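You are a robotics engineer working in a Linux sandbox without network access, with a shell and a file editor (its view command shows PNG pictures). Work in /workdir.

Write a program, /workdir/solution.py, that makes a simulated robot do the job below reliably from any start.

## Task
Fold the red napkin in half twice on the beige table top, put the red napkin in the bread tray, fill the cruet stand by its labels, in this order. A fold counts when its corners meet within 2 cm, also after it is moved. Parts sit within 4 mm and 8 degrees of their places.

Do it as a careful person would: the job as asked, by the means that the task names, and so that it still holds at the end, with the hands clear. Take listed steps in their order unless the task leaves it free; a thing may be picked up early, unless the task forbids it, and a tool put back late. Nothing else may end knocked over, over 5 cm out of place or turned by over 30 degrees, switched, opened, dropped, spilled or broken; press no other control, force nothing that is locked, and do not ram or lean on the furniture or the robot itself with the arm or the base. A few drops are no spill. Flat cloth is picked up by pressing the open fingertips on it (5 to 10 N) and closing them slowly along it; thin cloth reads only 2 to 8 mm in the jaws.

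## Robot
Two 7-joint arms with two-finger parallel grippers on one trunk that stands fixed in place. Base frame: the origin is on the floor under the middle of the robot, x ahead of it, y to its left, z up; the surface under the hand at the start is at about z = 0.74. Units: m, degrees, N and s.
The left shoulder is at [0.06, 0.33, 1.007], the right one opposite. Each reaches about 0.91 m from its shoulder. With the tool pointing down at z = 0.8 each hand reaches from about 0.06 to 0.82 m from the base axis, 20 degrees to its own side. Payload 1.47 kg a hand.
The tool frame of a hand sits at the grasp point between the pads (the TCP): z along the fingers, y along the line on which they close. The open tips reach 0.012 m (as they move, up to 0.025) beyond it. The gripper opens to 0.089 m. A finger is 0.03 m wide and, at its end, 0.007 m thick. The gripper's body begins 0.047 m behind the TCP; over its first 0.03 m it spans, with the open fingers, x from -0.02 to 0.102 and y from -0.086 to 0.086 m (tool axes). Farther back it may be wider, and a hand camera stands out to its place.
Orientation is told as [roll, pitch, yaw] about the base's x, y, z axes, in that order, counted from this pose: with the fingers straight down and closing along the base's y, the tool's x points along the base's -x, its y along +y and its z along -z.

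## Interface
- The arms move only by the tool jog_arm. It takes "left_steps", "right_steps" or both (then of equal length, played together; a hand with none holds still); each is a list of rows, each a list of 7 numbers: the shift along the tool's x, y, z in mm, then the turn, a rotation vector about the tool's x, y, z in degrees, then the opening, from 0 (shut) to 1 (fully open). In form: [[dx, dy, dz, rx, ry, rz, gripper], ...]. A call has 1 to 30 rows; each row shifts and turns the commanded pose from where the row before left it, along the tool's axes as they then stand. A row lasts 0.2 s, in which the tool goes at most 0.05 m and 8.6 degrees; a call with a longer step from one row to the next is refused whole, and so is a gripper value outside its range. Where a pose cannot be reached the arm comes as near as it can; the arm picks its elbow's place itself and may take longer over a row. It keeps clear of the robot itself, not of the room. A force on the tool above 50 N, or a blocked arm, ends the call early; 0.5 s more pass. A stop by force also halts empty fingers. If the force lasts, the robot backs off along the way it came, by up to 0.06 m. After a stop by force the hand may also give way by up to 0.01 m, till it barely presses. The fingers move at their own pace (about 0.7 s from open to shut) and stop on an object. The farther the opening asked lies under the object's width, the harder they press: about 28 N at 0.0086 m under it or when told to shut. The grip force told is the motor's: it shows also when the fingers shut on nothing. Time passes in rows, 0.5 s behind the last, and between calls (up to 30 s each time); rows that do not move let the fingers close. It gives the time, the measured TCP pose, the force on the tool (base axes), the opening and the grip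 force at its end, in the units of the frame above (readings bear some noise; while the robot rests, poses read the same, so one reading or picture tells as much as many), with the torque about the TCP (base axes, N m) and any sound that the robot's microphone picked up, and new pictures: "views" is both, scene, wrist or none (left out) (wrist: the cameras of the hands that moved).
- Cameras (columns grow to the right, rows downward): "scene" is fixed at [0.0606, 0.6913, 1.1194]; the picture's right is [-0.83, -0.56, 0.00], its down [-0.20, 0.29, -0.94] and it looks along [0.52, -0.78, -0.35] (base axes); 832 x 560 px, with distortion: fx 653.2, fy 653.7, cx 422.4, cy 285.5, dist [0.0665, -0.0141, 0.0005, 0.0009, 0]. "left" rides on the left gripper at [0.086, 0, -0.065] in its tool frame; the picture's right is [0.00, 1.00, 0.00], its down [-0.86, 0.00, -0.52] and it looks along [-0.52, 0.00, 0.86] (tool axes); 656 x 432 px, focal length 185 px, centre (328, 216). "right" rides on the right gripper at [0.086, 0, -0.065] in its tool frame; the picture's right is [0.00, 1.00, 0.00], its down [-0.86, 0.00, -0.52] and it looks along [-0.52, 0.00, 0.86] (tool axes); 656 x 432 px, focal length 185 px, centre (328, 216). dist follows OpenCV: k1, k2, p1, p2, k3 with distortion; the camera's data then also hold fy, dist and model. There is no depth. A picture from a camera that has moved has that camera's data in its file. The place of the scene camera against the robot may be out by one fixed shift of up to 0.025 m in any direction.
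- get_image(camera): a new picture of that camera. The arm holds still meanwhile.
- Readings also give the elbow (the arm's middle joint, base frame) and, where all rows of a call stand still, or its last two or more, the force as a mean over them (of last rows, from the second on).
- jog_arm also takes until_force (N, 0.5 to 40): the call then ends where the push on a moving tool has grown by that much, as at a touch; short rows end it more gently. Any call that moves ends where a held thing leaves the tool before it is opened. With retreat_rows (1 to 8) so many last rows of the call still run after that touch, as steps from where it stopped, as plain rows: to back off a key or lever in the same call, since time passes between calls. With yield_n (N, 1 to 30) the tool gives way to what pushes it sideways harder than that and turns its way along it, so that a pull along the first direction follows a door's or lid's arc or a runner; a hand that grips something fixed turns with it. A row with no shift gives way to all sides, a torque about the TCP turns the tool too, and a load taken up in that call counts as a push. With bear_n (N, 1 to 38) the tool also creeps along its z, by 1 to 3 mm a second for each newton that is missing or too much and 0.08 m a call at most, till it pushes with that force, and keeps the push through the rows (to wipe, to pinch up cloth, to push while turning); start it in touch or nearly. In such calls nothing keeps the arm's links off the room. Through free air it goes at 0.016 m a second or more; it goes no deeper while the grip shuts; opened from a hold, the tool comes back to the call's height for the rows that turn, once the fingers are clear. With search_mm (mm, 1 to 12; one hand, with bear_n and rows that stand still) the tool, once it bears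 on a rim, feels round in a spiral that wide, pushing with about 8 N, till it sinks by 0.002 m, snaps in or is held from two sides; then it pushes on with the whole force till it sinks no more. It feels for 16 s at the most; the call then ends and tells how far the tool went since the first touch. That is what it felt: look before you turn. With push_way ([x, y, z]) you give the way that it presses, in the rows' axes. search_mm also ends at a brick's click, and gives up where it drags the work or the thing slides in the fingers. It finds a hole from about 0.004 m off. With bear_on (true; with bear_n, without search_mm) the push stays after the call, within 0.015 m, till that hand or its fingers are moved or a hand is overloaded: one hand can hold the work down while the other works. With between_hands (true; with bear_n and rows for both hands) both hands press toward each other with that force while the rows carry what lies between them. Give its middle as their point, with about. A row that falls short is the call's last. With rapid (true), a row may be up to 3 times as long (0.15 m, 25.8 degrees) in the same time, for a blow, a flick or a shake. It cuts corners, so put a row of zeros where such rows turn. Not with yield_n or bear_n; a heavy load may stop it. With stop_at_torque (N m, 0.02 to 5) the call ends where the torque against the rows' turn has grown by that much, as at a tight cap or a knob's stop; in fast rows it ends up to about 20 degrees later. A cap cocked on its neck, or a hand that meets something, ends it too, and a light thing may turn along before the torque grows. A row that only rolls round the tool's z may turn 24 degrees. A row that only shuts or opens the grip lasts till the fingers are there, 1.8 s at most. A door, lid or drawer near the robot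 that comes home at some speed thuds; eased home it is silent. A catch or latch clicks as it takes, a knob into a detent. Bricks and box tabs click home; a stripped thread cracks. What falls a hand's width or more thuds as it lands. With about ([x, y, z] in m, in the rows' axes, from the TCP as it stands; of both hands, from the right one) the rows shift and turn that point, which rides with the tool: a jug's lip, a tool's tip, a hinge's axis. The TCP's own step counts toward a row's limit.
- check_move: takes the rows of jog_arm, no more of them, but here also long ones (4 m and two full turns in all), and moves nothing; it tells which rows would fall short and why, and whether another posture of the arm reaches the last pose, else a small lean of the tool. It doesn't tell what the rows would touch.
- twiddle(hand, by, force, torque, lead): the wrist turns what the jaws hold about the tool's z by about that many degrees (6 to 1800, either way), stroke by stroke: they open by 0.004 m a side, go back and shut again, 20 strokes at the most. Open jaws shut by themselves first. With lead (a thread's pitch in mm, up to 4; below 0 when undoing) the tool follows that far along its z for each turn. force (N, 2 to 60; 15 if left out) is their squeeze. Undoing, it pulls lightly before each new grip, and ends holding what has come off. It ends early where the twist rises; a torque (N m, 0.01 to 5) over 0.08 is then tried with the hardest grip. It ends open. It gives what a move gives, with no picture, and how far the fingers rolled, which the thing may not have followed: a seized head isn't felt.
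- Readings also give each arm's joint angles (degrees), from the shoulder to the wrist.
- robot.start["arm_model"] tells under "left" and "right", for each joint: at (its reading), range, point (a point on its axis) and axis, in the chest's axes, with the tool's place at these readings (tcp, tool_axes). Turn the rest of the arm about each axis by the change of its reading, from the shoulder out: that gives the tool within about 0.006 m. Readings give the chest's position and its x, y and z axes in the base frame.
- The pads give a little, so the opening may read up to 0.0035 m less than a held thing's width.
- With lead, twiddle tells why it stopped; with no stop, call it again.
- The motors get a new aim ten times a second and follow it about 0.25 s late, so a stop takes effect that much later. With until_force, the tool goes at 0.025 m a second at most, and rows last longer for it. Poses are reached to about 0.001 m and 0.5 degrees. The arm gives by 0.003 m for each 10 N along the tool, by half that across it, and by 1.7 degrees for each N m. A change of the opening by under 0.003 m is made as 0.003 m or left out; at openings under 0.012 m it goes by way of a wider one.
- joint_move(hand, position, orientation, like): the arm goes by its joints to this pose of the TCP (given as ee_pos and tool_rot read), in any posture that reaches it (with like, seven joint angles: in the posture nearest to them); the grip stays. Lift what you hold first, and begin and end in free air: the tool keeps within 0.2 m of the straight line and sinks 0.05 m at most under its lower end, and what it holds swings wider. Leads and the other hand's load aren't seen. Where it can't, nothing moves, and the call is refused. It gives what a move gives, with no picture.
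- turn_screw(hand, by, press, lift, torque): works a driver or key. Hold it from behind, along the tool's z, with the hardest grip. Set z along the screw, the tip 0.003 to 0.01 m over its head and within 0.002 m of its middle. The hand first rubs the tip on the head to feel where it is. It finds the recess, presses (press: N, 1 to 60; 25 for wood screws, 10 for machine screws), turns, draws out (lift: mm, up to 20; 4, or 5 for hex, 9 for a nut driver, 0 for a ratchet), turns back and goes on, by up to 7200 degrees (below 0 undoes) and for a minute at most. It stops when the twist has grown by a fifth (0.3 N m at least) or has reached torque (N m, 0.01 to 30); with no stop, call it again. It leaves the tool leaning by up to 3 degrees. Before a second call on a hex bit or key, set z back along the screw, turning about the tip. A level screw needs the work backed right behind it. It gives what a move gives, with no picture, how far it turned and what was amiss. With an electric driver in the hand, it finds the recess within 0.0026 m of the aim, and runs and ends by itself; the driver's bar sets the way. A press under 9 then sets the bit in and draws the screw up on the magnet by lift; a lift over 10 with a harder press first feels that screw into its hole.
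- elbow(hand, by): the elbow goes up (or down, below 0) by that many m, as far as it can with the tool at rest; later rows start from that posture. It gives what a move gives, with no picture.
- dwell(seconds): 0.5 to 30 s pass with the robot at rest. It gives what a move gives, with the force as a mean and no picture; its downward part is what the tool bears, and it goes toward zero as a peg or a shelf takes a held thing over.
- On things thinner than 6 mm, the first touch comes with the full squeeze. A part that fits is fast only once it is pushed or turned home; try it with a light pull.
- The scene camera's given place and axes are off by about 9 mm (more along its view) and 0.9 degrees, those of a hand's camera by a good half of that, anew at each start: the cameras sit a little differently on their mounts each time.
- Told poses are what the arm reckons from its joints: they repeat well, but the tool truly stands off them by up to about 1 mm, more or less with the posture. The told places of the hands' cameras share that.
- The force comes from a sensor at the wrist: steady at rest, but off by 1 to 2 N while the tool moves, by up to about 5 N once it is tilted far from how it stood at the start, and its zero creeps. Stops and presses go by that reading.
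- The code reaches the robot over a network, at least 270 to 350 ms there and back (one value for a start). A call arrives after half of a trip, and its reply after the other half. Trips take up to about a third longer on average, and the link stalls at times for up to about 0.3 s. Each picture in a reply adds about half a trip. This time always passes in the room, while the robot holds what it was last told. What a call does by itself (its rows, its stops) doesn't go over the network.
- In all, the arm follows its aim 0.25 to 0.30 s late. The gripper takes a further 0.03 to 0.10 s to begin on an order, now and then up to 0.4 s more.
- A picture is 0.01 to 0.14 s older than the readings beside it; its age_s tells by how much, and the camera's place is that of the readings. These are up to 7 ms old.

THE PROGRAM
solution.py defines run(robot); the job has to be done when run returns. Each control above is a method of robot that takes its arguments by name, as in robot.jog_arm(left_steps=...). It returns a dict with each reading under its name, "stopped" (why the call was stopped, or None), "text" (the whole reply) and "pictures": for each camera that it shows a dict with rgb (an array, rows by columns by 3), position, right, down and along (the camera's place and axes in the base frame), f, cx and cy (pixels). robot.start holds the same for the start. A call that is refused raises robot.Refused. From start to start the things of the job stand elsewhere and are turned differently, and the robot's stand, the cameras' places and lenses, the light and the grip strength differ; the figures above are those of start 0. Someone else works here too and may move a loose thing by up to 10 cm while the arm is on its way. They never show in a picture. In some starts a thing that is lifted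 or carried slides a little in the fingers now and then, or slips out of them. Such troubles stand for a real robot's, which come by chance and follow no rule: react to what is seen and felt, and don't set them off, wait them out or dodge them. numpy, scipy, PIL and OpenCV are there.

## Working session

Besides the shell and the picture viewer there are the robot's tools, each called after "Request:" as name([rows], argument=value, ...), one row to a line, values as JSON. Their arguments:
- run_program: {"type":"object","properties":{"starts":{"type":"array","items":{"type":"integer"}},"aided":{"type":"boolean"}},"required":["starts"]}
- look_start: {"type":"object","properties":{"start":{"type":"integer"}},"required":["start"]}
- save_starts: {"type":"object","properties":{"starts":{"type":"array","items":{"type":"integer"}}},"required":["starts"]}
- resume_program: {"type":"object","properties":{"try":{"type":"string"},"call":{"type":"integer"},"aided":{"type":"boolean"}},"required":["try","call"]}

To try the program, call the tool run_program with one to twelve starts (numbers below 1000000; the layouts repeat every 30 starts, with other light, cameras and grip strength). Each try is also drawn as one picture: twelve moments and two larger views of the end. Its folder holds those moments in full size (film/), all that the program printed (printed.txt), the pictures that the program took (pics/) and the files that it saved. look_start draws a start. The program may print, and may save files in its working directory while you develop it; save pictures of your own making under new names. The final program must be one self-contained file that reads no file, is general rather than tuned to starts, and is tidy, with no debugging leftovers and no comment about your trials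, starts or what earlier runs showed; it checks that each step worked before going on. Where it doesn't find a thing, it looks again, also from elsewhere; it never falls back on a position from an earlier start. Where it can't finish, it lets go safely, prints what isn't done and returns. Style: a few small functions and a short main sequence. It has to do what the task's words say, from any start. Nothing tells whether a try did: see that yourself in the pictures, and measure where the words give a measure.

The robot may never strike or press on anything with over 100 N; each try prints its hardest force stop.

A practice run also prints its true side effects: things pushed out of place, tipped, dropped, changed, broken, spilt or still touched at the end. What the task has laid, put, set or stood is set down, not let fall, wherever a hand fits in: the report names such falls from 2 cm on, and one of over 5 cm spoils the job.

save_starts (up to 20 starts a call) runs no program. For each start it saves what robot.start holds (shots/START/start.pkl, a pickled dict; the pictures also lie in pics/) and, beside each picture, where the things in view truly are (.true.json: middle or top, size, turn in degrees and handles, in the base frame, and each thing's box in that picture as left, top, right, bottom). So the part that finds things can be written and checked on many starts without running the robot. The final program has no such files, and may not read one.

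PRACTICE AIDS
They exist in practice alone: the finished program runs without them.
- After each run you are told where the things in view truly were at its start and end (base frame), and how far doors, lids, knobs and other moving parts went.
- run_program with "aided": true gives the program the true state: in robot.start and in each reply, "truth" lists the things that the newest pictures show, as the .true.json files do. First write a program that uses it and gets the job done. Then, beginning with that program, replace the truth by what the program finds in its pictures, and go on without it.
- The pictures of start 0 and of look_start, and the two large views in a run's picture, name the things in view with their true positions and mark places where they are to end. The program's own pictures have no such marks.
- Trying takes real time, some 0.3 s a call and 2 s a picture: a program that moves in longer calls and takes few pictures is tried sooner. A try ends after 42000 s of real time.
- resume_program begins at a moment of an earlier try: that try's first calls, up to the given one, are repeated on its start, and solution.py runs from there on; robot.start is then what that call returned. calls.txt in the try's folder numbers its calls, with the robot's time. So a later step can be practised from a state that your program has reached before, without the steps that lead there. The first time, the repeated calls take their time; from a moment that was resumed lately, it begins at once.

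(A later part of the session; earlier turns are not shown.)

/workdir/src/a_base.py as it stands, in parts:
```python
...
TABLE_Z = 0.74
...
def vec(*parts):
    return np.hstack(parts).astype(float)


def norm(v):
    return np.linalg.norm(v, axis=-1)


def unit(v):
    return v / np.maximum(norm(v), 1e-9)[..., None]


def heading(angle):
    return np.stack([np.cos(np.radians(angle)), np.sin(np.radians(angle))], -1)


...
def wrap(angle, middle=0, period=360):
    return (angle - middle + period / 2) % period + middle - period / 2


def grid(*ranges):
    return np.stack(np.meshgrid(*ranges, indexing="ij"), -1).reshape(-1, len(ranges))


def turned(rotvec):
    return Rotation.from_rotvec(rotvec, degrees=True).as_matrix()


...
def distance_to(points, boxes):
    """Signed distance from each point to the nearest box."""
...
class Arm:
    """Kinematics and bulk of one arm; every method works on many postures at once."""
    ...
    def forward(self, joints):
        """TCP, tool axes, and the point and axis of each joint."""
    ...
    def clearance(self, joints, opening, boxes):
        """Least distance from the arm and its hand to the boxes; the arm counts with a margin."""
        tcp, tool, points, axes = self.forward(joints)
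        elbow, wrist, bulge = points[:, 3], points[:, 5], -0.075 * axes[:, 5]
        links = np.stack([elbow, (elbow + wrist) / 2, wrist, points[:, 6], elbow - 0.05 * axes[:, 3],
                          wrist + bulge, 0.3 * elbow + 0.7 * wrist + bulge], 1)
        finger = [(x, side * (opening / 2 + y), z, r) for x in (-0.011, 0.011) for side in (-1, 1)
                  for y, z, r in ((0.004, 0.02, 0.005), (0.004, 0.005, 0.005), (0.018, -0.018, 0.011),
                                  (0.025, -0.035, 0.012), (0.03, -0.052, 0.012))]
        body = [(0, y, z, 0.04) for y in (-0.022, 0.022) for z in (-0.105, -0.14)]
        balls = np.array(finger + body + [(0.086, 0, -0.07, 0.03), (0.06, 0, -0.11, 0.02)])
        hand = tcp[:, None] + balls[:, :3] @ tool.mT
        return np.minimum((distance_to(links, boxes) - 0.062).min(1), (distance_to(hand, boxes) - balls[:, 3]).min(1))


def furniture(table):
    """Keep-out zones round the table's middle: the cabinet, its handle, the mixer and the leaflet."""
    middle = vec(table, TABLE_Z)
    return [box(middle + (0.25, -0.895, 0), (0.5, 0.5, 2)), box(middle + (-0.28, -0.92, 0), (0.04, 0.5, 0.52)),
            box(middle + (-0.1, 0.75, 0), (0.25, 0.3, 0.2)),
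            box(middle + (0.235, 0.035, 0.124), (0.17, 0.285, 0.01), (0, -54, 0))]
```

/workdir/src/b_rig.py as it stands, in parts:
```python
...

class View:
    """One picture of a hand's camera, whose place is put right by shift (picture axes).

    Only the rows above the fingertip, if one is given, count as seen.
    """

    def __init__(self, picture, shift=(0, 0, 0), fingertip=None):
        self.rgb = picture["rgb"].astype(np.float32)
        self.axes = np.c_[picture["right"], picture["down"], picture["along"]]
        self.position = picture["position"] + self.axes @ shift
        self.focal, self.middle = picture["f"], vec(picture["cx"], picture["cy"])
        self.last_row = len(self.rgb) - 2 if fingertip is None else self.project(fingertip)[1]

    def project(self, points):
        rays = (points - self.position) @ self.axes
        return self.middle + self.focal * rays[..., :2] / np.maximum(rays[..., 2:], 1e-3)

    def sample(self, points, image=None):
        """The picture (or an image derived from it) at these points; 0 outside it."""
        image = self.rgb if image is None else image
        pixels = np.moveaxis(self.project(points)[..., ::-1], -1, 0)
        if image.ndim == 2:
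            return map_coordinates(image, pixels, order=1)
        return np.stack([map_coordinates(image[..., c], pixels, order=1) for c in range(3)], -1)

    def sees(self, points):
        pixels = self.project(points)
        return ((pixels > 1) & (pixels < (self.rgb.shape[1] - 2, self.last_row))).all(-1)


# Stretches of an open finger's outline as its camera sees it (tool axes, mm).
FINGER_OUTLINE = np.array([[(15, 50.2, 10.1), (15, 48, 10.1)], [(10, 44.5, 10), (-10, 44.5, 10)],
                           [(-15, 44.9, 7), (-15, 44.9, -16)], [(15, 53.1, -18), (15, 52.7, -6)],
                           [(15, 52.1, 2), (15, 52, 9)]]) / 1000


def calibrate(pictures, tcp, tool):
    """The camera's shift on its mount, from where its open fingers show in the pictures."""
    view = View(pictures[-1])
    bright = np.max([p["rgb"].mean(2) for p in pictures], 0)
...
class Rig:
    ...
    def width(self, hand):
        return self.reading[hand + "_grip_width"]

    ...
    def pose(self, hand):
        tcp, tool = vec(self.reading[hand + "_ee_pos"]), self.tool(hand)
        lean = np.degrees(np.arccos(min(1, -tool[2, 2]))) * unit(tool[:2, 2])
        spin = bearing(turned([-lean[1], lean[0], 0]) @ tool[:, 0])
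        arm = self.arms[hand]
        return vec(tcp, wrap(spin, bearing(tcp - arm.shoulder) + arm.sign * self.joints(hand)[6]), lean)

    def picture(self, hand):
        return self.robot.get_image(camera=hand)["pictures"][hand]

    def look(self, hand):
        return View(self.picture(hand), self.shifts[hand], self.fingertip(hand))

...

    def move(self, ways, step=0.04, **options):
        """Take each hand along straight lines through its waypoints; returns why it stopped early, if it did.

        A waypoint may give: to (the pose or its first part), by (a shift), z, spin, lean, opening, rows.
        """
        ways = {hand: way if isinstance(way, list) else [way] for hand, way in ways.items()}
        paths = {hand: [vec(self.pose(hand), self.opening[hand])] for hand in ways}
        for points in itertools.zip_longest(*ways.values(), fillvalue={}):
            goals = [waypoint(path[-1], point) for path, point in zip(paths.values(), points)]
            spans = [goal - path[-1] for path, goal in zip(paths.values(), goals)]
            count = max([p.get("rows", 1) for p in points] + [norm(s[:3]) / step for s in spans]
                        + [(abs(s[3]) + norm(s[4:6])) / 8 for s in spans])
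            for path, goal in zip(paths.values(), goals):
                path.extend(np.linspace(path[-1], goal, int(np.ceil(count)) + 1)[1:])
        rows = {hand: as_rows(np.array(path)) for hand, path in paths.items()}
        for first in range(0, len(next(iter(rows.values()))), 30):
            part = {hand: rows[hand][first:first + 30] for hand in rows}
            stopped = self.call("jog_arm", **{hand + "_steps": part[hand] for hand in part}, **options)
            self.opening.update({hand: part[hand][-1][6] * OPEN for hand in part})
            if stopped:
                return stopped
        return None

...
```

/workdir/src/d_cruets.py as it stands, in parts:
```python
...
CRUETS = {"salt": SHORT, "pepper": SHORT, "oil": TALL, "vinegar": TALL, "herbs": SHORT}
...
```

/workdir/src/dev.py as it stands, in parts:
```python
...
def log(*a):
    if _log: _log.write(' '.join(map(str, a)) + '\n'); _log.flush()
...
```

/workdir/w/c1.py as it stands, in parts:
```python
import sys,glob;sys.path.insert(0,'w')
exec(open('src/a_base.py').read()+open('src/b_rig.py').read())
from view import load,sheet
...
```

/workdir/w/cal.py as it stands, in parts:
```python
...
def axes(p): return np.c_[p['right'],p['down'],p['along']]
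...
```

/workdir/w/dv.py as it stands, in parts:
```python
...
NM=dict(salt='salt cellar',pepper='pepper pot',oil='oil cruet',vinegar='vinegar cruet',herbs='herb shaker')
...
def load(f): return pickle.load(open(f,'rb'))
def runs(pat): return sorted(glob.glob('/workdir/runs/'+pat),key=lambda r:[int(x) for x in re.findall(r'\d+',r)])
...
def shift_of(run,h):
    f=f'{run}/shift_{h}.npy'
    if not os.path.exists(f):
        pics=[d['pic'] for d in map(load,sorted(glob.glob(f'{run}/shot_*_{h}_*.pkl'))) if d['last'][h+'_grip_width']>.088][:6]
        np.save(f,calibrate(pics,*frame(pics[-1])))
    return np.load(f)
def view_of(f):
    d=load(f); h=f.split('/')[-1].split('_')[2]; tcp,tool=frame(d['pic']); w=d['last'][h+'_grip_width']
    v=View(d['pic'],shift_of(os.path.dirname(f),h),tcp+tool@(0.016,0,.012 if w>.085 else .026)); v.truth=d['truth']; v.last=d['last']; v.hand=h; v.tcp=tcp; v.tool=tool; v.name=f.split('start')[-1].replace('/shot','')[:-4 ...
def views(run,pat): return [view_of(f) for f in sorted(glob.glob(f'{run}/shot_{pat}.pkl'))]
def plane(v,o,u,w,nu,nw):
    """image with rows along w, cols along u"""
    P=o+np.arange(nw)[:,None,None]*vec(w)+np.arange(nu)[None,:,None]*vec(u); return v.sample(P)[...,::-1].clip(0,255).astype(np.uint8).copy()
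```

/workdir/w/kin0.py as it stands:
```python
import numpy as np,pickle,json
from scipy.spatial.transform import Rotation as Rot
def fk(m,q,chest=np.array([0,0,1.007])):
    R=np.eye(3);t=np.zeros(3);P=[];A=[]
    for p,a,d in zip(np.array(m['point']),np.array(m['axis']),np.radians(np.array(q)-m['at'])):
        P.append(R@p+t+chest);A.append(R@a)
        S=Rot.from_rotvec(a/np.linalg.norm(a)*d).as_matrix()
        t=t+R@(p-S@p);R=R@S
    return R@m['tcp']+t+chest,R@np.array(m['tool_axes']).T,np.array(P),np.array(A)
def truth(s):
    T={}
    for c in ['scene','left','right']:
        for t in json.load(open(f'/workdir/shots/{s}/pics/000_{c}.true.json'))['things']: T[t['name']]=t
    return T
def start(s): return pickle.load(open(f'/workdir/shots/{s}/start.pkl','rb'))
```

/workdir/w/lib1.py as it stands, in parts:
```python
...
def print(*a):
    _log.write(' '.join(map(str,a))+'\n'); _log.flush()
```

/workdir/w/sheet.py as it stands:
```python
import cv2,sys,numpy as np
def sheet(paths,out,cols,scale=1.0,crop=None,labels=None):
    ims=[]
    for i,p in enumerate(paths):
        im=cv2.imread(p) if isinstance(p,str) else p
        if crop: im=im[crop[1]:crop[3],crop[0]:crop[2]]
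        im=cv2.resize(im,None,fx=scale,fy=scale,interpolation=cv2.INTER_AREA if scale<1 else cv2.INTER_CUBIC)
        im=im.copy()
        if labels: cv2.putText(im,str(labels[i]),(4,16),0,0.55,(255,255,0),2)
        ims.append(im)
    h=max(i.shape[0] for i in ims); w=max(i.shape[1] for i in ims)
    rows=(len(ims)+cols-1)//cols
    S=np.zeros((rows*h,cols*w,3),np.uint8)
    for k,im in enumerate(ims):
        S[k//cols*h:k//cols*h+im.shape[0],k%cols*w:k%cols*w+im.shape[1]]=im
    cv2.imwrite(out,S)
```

View /workdir/w/a.jpg

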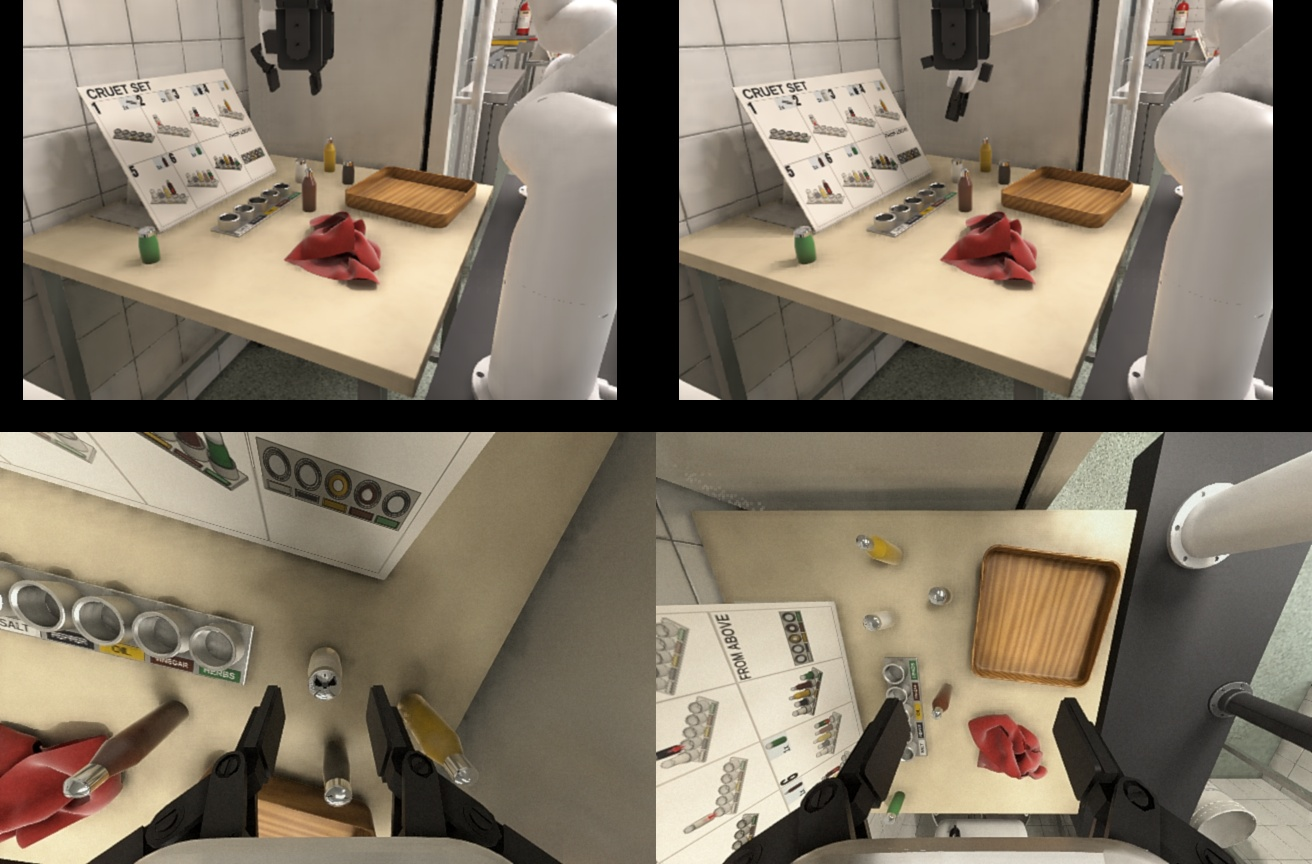

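```bash
cd /workdir; python3 - <<'E'
exec(open('w/dv.py').read())
from kin0 import start
A=Arm(start(20),'right')
def prof(q,T):
    tcp,tool,P,X=A.forward(vec(q)[None]); P=P[0];X=X[0]; K=P[5]-.3425*X[4]*np.sign(X[4]@(P[5]-P[3]))
    B=furniture(T); out=[]
    for c,lat in ((P[3],X[3]),(K,X[3]),(.7*K+.3*P[5],X[3]),(.4*K+.6*P[5],X[5]),(P[5],X[5])):
        c=c-.08*lat; out.append((round(float(distance_to(c[None],B[:1])[0]),3),round(float(np.hypot(norm(c[:2]-T-(-.30,-.435)),max(0,c[2]-1.23))),3)))
    return out
print('blocked 20',prof([17,23,0,118,0,24,2],vec(.56,0)))
for s in(17,20,22,27):
    L=open(f'runs/006_start{s}/log.txt').read().split('\n'); T=vec(load(sorted(glob.glob(f'runs/006_start{s}/shot*'))[-1])['truth']['beige table top']['top'][:2])
    for i,l in enumerate(L):
        if 'STOPPED' in l:
            q=eval(re.findall(r'\[[-\d., ]+\]',next(x for x in L[i+1:] if x.startswith('[')))[0]); print('blocked',s,q,prof(q,T)); break
best=[]
for run in runs('007*'):
    for f in glob.glob(run+'/shot*right*'):
        d=load(f); T=vec(d['truth']['beige table top']['top'][:2]); q=d['last']['right_joint angles']; p=prof(q,T); best.append((np.min(p),f[9:-4],q,p))
for b in sorted(best)[:10]: print(b[1],np.round(b[2]),b[3])
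E
```

```text
blocked 20 [(0.08, 0.083), (0.055, 0.125), (0.073, 0.15), (0.092, 0.207), (0.117, 0.289)]
blocked 17 [-37.0, 29.1, 76.8, 98.7, -38.7, 68.1, 24.1] [(0.204, 0.162), (0.165, 0.144), (0.096, 0.055), (0.04, 0.104), (0.134, 0.22)]
blocked 20 [-35.1, 9.5, 59.7, 114.6, -5.0, 68.7, -116.8] [(0.131, 0.099), (0.092, 0.129), (0.04, 0.109), (0.082, 0.171), (0.139, 0.287)]
blocked 22 [-13.0, 28.7, 55.6, 85.5, -23.6, 78.8, 133.9] [(0.182, 0.14), (0.15, 0.13), (0.077, 0.047), (0.04, 0.108), (0.133, 0.23)]
blocked 27 [-17.4, 25.0, 44.9, 91.9, -15.3, 75.9, -101.3] [(0.157, 0.109), (0.123, 0.104), (0.047, 0.076), (0.075, 0.155), (0.142, 0.279)]
runs/007_start20/shot_029_right_salt-low [ 15.  22.  -0. 115.   1.  29.  -0.] [(0.083, 0.08), (0.049, 0.121), (0.061, 0.139), (0.08, 0.202), (0.104, 0.292)]
runs/007_start5/shot_066_right_oil-grip [ -4.  43.  10.  96.  63.  16. -91.] [(0.162, 0.128), (0.104, 0.081), (0.049, 0.077), (0.096, 0.136), (0.11, 0.192)]
runs/007_start20/shot_023_right_salt-low [ 16.  22.  -1. 115.  -0.  29.   0.] [(0.084, 0.081), (0.051, 0.122), (0.063, 0.14), (0.081, 0.203), (0.105, 0.293)]
runs/007_start26/shot_060_right_oil-low [ 12.  33.  -2.  91. -33.  50.  88.] [(0.139, 0.11), (0.101, 0.107), (0.052, 0.1), (0.084, 0.191), (0.103, 0.295)]
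runs/007_start20/shot_027_right_salt-over [ 16.  14.  -1. 110.  -0.  41.   0.] [(0.113, 0.099), (0.076, 0.135), (0.053, 0.125), (0.075, 0.185), (0.104, 0.292)]
runs/007_start27/shot_046_right_pepper-grip [ 14.  33.  -5. 105. -40.  37.  98.] [(0.14, 0.112), (0.091, 0.101), (0.053, 0.1), (0.087, 0.189), (0.098, 0.268)]
runs/007_start26/shot_058_right_oil-over [ 12.  30.  -1.  88. -31.  55.  84.] [(0.15, 0.118), (0.117, 0.121), (0.054, 0.096), (0.08, 0.179), (0.102, 0.289)]
runs/007_start20/shot_021_right_salt-over [ 18.  14.  -3. 110.   1.  41.  -1.] [(0.114, 0.101), (0.078, 0.137), (0.056, 0.128), (0.077, 0.186), (0.105, 0.292)]
runs/007_start26/shot_063_right_oil-grip [ 14.  41.  -5.  93. -36.  41.  94.] [(0.116, 0.097), (0.075, 0.092), (0.057, 0.118), (0.089, 0.213), (0.101, 0.303)]
runs/007_start26/shot_065_right_oil-held [ 13.  30.  -3.  88. -31.  55.  84.] [(0.152, 0.12), (0.119, 0.125), (0.057, 0.099), (0.082, 0.18), (0.103, 0.289)]
```

```bash
cd /workdir; python3 - <<'E'
exec(open('w/dv.py').read())
C={n:[] for n in NM}
for run in runs('007*'):
    for f in glob.glob(run+'/shot*-grip*'):
        v=view_of(f)
        for n,k in NM.items():
            t=v.truth[k]
            if t['tilt']>2 or t['foot_top_z'][0]>.742: continue
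            c=vec(t['centre']); d=c-v.position; el=np.degrees(np.arctan2(-d[2],norm(d[:2])))
            if v.sees(vec(c[:2],.74)) and v.sees(vec(c[:2],.84)): C[n].append((el+norm(d)*100,el,f))
ims=[];lab=[]
for n,k in NM.items():
    for _,el,f in sorted(C[n])[:3]:
        v=view_of(f); c=vec(v.truth[k]['centre'][:2],.74); u=unit(np.cross(c-v.position,(0,0,1))); r=.00025
        im=plane(v,c-u*.03+(0,0,.11),u*r,(0,0,-r),240,500)
        for z in np.arange(0,.1,.01): cv2.line(im,(0,int((.11-z)/r)),(12,int((.11-z)/r)),(255,0,0))
        for x in(-.016,.016): cv2.line(im,(int((.03+x)/r),470),(int((.03+x)/r),499),(255,0,0))
        ims.append(im); lab.append(f'{n} el{el:.0f}')
sheet(ims,'w/a.jpg',8,0.9,labels=lab)
E
```

```text
(no output)
```

View /workdir/w/a.jpg

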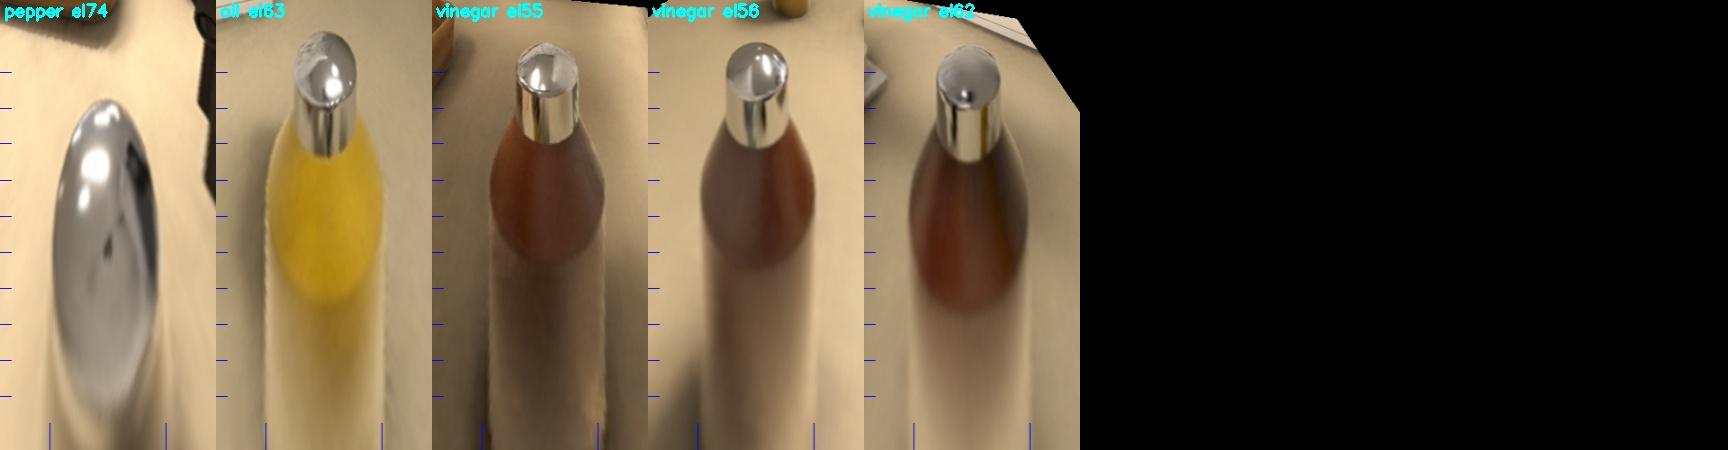

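```bash
cd /workdir; python3 - <<'E'
exec(open('w/dv.py').read())
C={n:[] for n in NM}
for run in runs('007*'):
    for f in glob.glob(run+'/shot*-grip*')+glob.glob(run+'/shot*-hover*')+glob.glob(run+'/shot*-low*'):
        v=view_of(f); v.last_row=300
        for n,k in NM.items():
            t=v.truth[k]
            if t['tilt']>2 or t['foot_top_z'][0]>.742 or n in f: continue
            c=vec(t['centre']); d=c-v.position; el=np.degrees(np.arctan2(-d[2],norm(d[:2])))
            if v.sees(vec(c[:2],.74)) and v.sees(vec(c[:2],.74+CRUETS[n]+.005)) and abs(v.project(c)[0]-328)>90: C[n].append((el+norm(d)*50,el,f))
ims=[];lab=[]
for n,k in NM.items():
    for _,el,f in sorted(C[n])[:2]:
        v=view_of(f); c=vec(v.truth[k]['centre'][:2],.74); u=unit(np.cross(c-v.position,(0,0,1))); r=.00025
        im=plane(v,c-u*.025+(0,0,.11),u*r,(0,0,-r),200,500)
        for z in np.arange(0,.1,.01): cv2.line(im,(0,int((.11-z)/r)),(12,int((.11-z)/r)),(255,0,0))
        for x in(-.016,.016): cv2.line(im,(int((.025+x)/r),470),(int((.025+x)/r),499),(255,0,0))
        ims.append(im); lab.append(f'{n} el{el:.0f}')
sheet(ims,'w/b.jpg',10,0.9,labels=lab)
ims=[];lab=[]
for run in runs('007_start1')+runs('007_start10')+runs('007_start26'):
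    for v in [views(run,'*survey')[i] for i in(0,3,5)]: ims.append(v.rgb[:330,:,::-1].astype(np.uint8)); lab.append(v.name)
sheet(ims,'w/a.jpg',3,0.915,labels=lab)
a=cv2.imread('w/a.jpg');b=cv2.imread('w/b.jpg'); cv2.imwrite('w/a.jpg',np.vstack([a[:,:1800],b[:,:1800]]))
E
```

```text
(no output)
```

View /workdir/w/a.jpg

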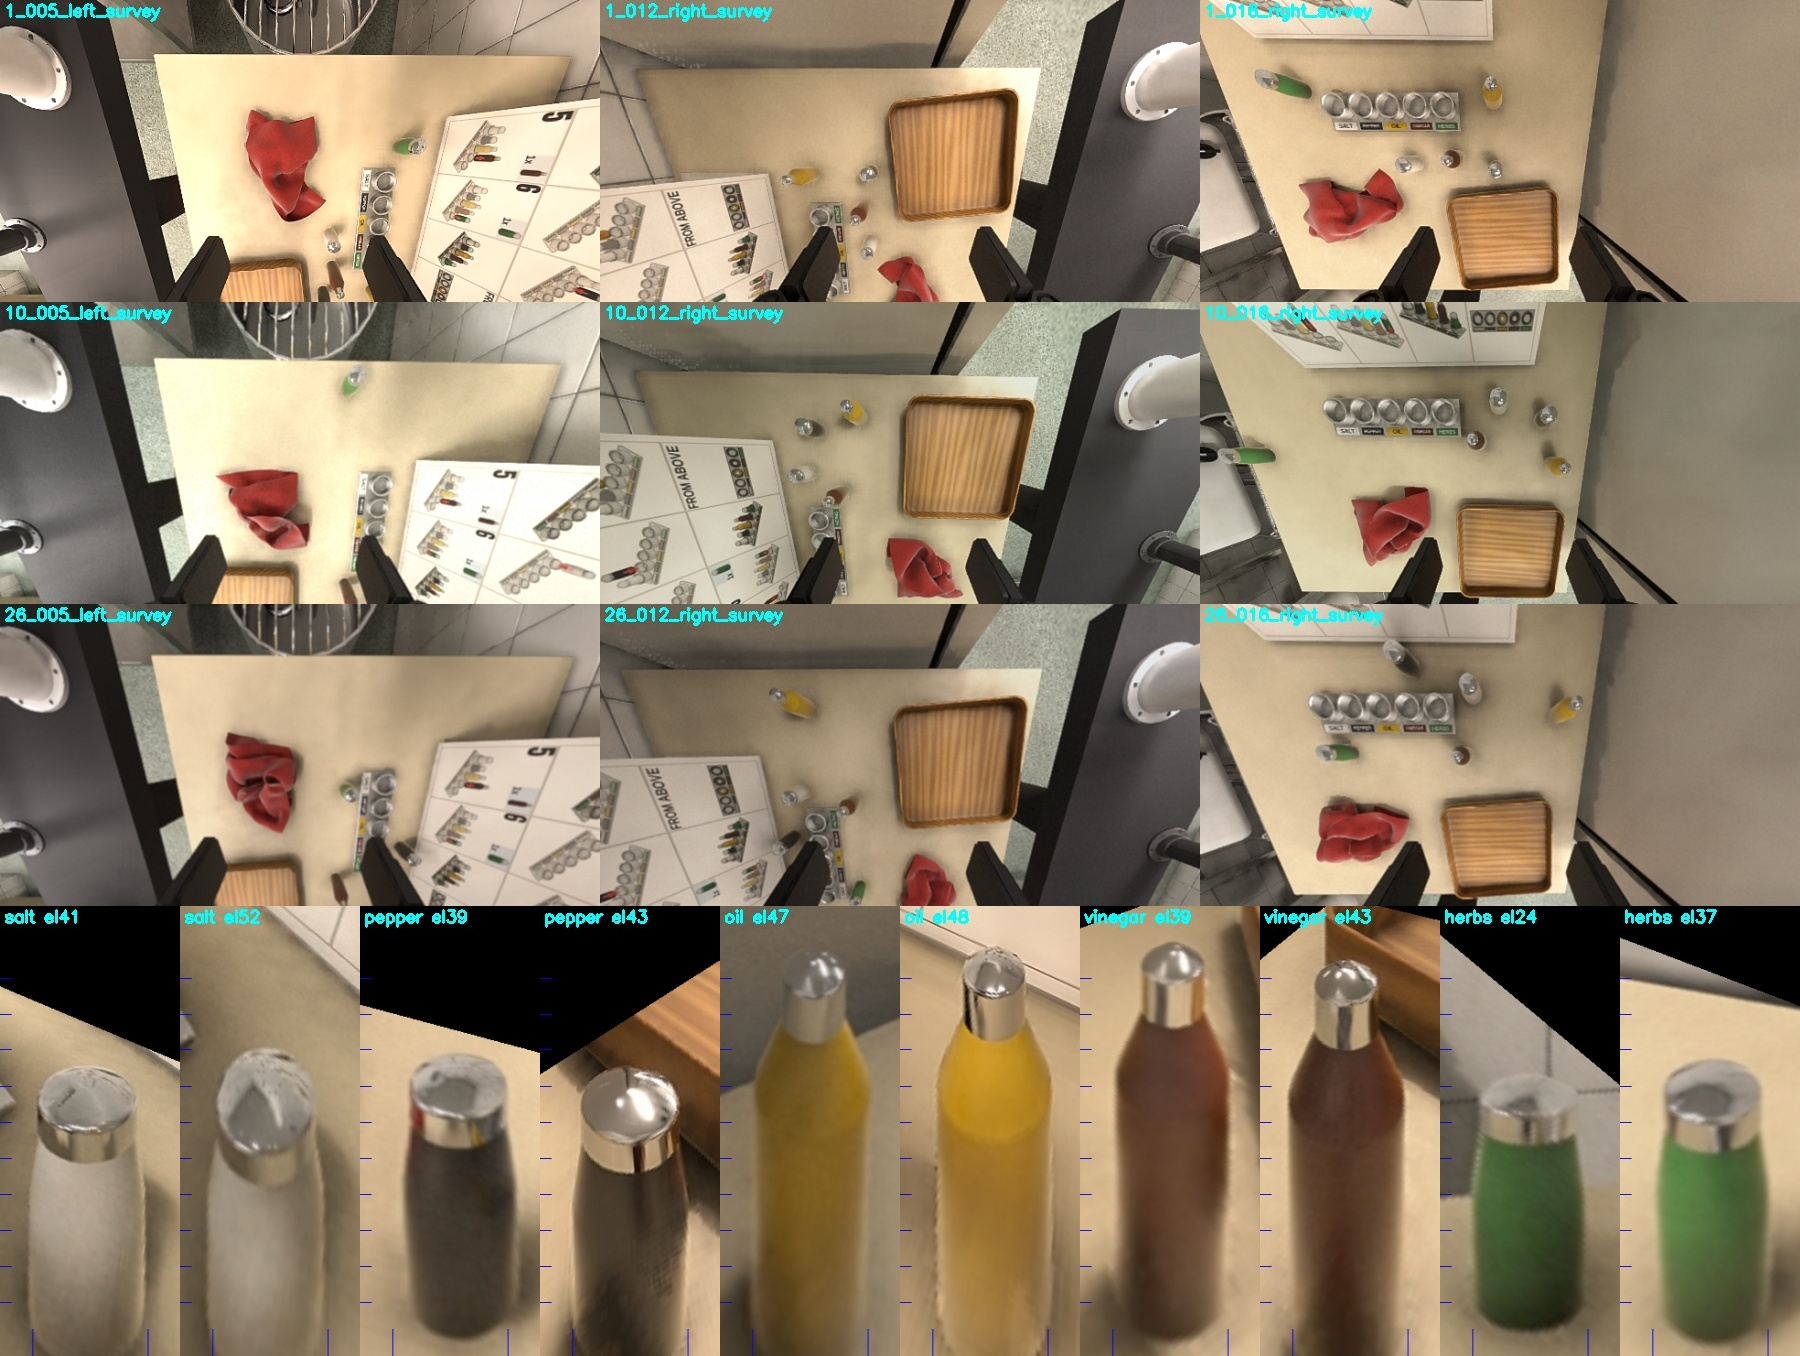

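```bash
cd /workdir; python3 - <<'E'
s=open('src/a_base.py').read()
a=s.index('        elbow, wrist, bulge'); b=s.index('        finger = [')
s=s[:a]+'''        elbow, wrist = points[:, 3], points[:, 5]
        knee = wrist - axes[:, 4] * ((wrist - elbow) * axes[:, 4]).sum(1, keepdims=True)
        spine = np.stack([elbow, knee, 0.7 * knee + 0.3 * wrist, 0.4 * knee + 0.6 * wrist, wrist], 1)
        links = np.concatenate([spine, spine - 0.08 * axes[:, [3, 3, 3, 5, 5]], points[:, 6:]], 1)
'''+s[b:]
s=s.replace('(distance_to(links, boxes) - 0.062)','(distance_to(links, boxes) - 0.066)')
open('src/a_base.py','w').write(s)
s=open('src/b_rig.py').read()
a=s.index('class View:'); b=s.index('# Stretches of')
s=s[:a]+'''class View:
    """One picture of a hand's camera, whose place is put right by shift (picture axes)."""

    def __init__(self, picture, shift=(0, 0, 0)):
        self.rgb = picture["rgb"].astype(np.float32)
        self.axes = np.c_[picture["right"], picture["down"], picture["along"]]
        self.position = picture["position"] + self.axes @ shift
        self.focal, self.middle = picture["f"], vec(picture["cx"], picture["cy"])
        self.clear = np.ones(self.rgb.shape[:2], np.float32)
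        self.tones = np.log(self.rgb + 20)
        smooth = cv2.GaussianBlur(self.tones, (0, 0), 0.6)
        down, right = np.gradient(smooth, axis=(0, 1))
        self.slopes = np.stack([(right * right).sum(2), (right * down).sum(2), (down * down).sum(2)], -1)

    def hide_fingers(self, tcp, tool, width):
        """Mark the pixels that the fingers, and anything between them, may cover."""
        tip = 0.012 if width > 0.085 else 0.026
        marks = [(0.016, 0, tip), (-0.016, -width / 2, tip), (-0.016, width / 2, tip), (-0.016, 0, tip - 0.03)]
        top, left, right, palm = self.project(tcp + np.array(marks) @ tool.T).astype(int)
        self.clear[top[1]:] = 0
        if width > 0.045:
            self.clear[top[1]:palm[1], left[0] + 3:right[0] - 2] = 1
        return self

    def project(self, points):
        rays = (points - self.position) @ self.axes
        return self.middle + self.focal * rays[..., :2] / np.maximum(rays[..., 2:], 1e-3)

    def sample(self, image, points):
        """An image derived from the picture, read at these points; 0 outside it."""
        pixels = self.project(points).astype(np.float32).reshape(-1, 1, 2)
        parts = [cv2.remap(image, pixels[i:i + 30000], None, cv2.INTER_LINEAR) for i in range(0, len(pixels), 30000)]
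        return np.concatenate(parts).reshape(points.shape[:-1] + image.shape[2:])

    def sees(self, points):
        return self.sample(self.clear, points) > 0.99


'''+s[b:]
a=s.index('        return View(self.picture(hand), self.shifts'); b=s.index('    def move(')
s=s[:a]+'''        view = View(self.picture(hand), self.shifts[hand])
        return view.hide_fingers(self.pose(hand)[:3], self.tool(hand), self.width(hand))

'''+s[b:]
open('src/b_rig.py','w').write(s)
s=open('w/dv.py').read()
s=s.replace("v=View(d['pic'],shift_of(os.path.dirname(f),h),tcp+tool@(0.016,0,.012 if w>.085 else .026))","v=View(d['pic'],shift_of(os.path.dirname(f),h)).hide_fingers(tcp,tool,w)").replace("v.sample(P)","v.sample(v.rgb,P)")
open('w/dv.py','w').write(s)
E
cat > src/c_find.py <<'E'


# ---------------------------------------------------------------- finding rigid things

SHORT, TALL = 0.062, 0.095
CRUETS = {"salt": SHORT, "pepper": SHORT, "oil": TALL, "vinegar": TALL, "herbs": SHORT}
UP = vec(0, 0, 1)
RING_PITCH, RING_FLOOR, RING_TOP = 0.05, 0.005, 0.025


def edge_score(views, outline):
    """How well outlines follow edges in the views, from 0 to 1; outline(view) gives their points and tangents."""
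    total, seen, most = 0, 0, 0
    for view in views:
        points, tangents = outline(view)
        u, v = np.moveaxis(unit(view.project(points + 0.002 * tangents) - view.project(points)), -1, 0)
        uu, uv, vv = np.moveaxis(view.sample(view.slopes, points), -1, 0)
        along = uu * u * u + 2 * uv * u * v + vv * v * v
        rise = np.maximum(np.sqrt(np.abs(uu + vv - along)) - np.sqrt(np.abs(along)), 0)
        weight = view.sees(points)
        total, seen, most = total + (weight * rise / (rise + 0.08)).sum(-1), seen + weight.sum(-1), points.shape[-2]
    return total / np.maximum(seen, 0.8 * most * min(len(views), 2))


def refine(score, guess, steps):
    """Climb from a guess to the nearest top of score; returns the place and its score."""
    offsets = grid(*[(0, -1, 1, -2, 2)] * len(guess)) * steps
    for scale in (0.5, 0.25, 0.1):
        values = score(guess + scale * offsets)
        guess = guess + scale * offsets[values.argmax()]
    return guess, values.max()


def search(score, middle, reach, steps):
    """The best place within reach of middle, and its score."""
    places = middle + grid(*[np.arange(-r, r + s / 2, s) for r, s in zip(reach, steps)])
    values = np.concatenate([score(places[i:i + 3000]) for i in range(0, len(places), 3000)])
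    return max((refine(score, place, steps) for place in places[np.argsort(-values)[:4]]), key=lambda hit: hit[1])


def placed(places, points, directions=False):
    """Points (or directions) of a thing's own frame, for the thing standing at each (x, y, turn)."""
    turned_points = points @ turned(np.outer(places[:, 2], UP)).mT
    return turned_points if directions else turned_points + np.c_[places[:, :2], np.full(len(places), TABLE_Z)][:, None]


def segments(ends, count):
    """Points and tangents along straight lines."""
    ends = np.array(ends, float)
    points = np.linspace(ends[:, 0], ends[:, 1], count, axis=1)
    return points.reshape(-1, 3), unit(ends[:, 1] - ends[:, 0]).repeat(count, 0)


def circle(centre, radius, count):
    out = np.c_[heading(np.arange(count) * 360 / count), np.zeros(count)]
    return centre + radius * out, np.cross(UP, out)


def find_shape(views, parts, middle, reach, steps):
    """Where a thing with these outline parts stands, as (x, y, turn), and how well it fits there."""
    points, tangents = (np.concatenate(column) for column in zip(*parts))

    def score(places):
        outline = placed(places, points), placed(places, tangents, directions=True)
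        return edge_score(views, lambda view: outline)

    return search(score, middle, reach, vec(steps))


def find_table(views):
    """The table's middle, from its near and left edges."""
    edges = segments([[(-0.37, -0.1, 0), (-0.37, 0.34, 0)], [(-0.36, 0.35, 0), (0.1, 0.35, 0)]], 25)
    return find_shape(views, [edges], vec(0.63, 0.02, 0), (0.14, 0.14, 0), (0.003, 0.003, 1))


def find_tray(views, middle, reach):
    sides = [[turned(turn * UP) @ (0.115, y, 0.035) for y in (-0.09, 0.09)] for turn in range(0, 360, 90)]
    return find_shape(views, [segments(sides, 8)], middle, reach, (0.005, 0.005, 3))


def slots(stand, x=0.0, z=RING_FLOOR):
    """The five places along the stand, from left to right."""
    return placed(stand[None], np.array([(x, RING_PITCH * (2 - i), z) for i in range(5)]))[0]


def find_stand(views, middle, reach):
    """The stand's middle ring and its turn, from the rims of the rings and the frames of the labels."""
    parts = []
    for y in RING_PITCH * np.arange(-2, 3):
        parts.append(circle(vec(0, y, RING_TOP), 0.0185, 8))
        parts.append(segments([[(x, y - 0.014, 0.004), (x, y + 0.014, 0.004)] for x in (-0.023, -0.036)], 2))
        parts.append(segments([[(-0.026, y + s, 0.004), (-0.033, y + s, 0.004)] for s in (-0.0213, 0.0213)], 2))
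    return find_shape(views, parts, middle, reach, (0.003, 0.003, 1.5))


def cruet_outline(height, feet, up):
    """The outline of cruets with these feet and axes, as edge_score wants it."""
    if height == SHORT:
        sides, cap, collar = [(0.012, 0.0157), (0.024, 0.016), (0.035, 0.0155), (0.045, 0.0143)], 0.0135, 0.05
    else:
        sides, cap, collar = [(0.02, 0.0158), (0.04, 0.0158), (0.058, 0.0158), (0.087, 0.0085)], 0.0085, 0.08
    marks = [(z, r, turn, 1) for z, r in sides for turn in (-90, 90)]
    marks += [(height - 0.002, cap, turn, 0) for turn in range(0, 360, 36)]
    marks += [(collar, cap, turn, 0) for turn in (-45, 0, 45)]
    z, radius, turn, lengthwise = np.array(marks).T[..., None]
    up = np.broadcast_to(up, feet.shape)[:, None]

    def outline(view):
        across = unit(np.cross(up, view.position - feet[:, None] - height * up))
        out = np.cos(np.radians(turn)) * np.cross(across, up) + np.sin(np.radians(turn)) * across
        return feet[:, None] + z * up + radius * out, np.where(lengthwise, up, np.cross(up, out))

    return outline


def upright_score(views, height, z=TABLE_Z):
    return lambda places: edge_score(views, cruet_outline(height, np.c_[places, np.full(len(places), z)], UP))
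E
cat > w/v1.py <<'E'
exec(open('w/dv.py').read())
for run in runs('007*'):
    F=views(run,'*first'); S=views(run,'*survey'); tr=S[-1].truth; T=vec(tr['beige table top']['top'][:2]); t0=time.time()
    a,sa=find_table(F); t1=time.time()
    b,sb=find_stand([S[2],S[5]],vec(T+(.06,.03),0),(.04,.04,6)); t2=time.time()
    c,sc=find_tray([S[3],S[5]],vec(T+(-.19,-.18),0),(.08,.08,42)); t3=time.time()
    print(run[9:],'table',((a-vec(T,0))*(1000,1000,1)).round(1),round(sa,2),'stand',((b-vec(T+(.061,.03),0))*(1000,1000,1)).round(1),round(sb,2),'tray',((c-vec(tr['bread tray']['centre'][:2],wrap(tr['bread tray']['yaw'],0,90)))*(1000,1000,1)).round(1),round(sc,2),np.round([t1-t0,t2-t1,t3-t2],1))
E
python3 w/v1.py
```

```text
runs/007_start0 table [-5.3 10.7  0.6] 0.85 stand [1.3 2.5 0.2] 0.47 tray [ 0.3  3.  -0.2] 0.74 [0.2 0.4 0.5]
runs/007_start1 table [-4.5 10.4 -0.1] 0.89 stand [-3.4  2.3  0.3] 0.63 tray [1.  1.3 0.3] 0.81 [0.1 0.3 0.4]
runs/007_start5 table [-8.3  9.2  0.2] 0.86 stand [-1.7  0.1  0.2] 0.61 tray [ 2.   1.5 -1.2] 0.79 [0.1 0.3 0.4]
runs/007_start10 table [-8.9  8.6 -0.6] 0.83 stand [-1.6  1.3 -0.4] 0.53 tray [ 2.   1.5 -0.8] 0.81 [0.1 0.3 0.4]
runs/007_start12 table [-10.9   4.    0.1] 0.86 stand [0.6 2.  0.2] 0.56 tray [2.5 1.5 0.2] 0.78 [0.1 0.3 0.4]
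runs/007_start17 table [-11.2  10.3  -0.2] 0.86 stand [-2.   1.3  0.2] 0.53 tray [ 2.8 -0.5  0.2] 0.76 [0.1 0.3 0.4]
runs/007_start19 table [-9.4  7.6 -0.2] 0.84 stand [-4.6  2.2  0.4] 0.55 tray [0.7 1.  0.7] 0.81 [0.1 0.3 0.4]
runs/007_start20 table [-9.7 11.1  0.1] 0.9 stand [-3.8  2.2 -0.2] 0.58 tray [ 2.3 -0.2 -0. ] 0.79 [0.1 0.3 0.4]
runs/007_start22 table [-7.   9.8  0.4] 0.85 stand [-3.8  1.4  0.1] 0.59 tray [ 0.2  0.3 -0.4] 0.85 [0.1 0.3 0.4]
runs/007_start25 table [-2.5 10.   0.2] 0.87 stand [-0.   3.8 -0.2] 0.5 tray [ 4.  -0.7  0.3] 0.77 [0.1 0.3 0.5]
runs/007_start26 table [-7.2  5.9 -0.2] 0.84 stand [ 2.5  4.6 -0.1] 0.55 tray [ 3.8  0.  -0.5] 0.69 [0.1 0.3 0.4]
runs/007_start27 table [-6.8  9.2  0.6] 0.84 stand [-1.6  1.7  0.2] 0.55 tray [ 2.3 -2.2  0.5] 0.76 [0.1 0.3 0.4]
```

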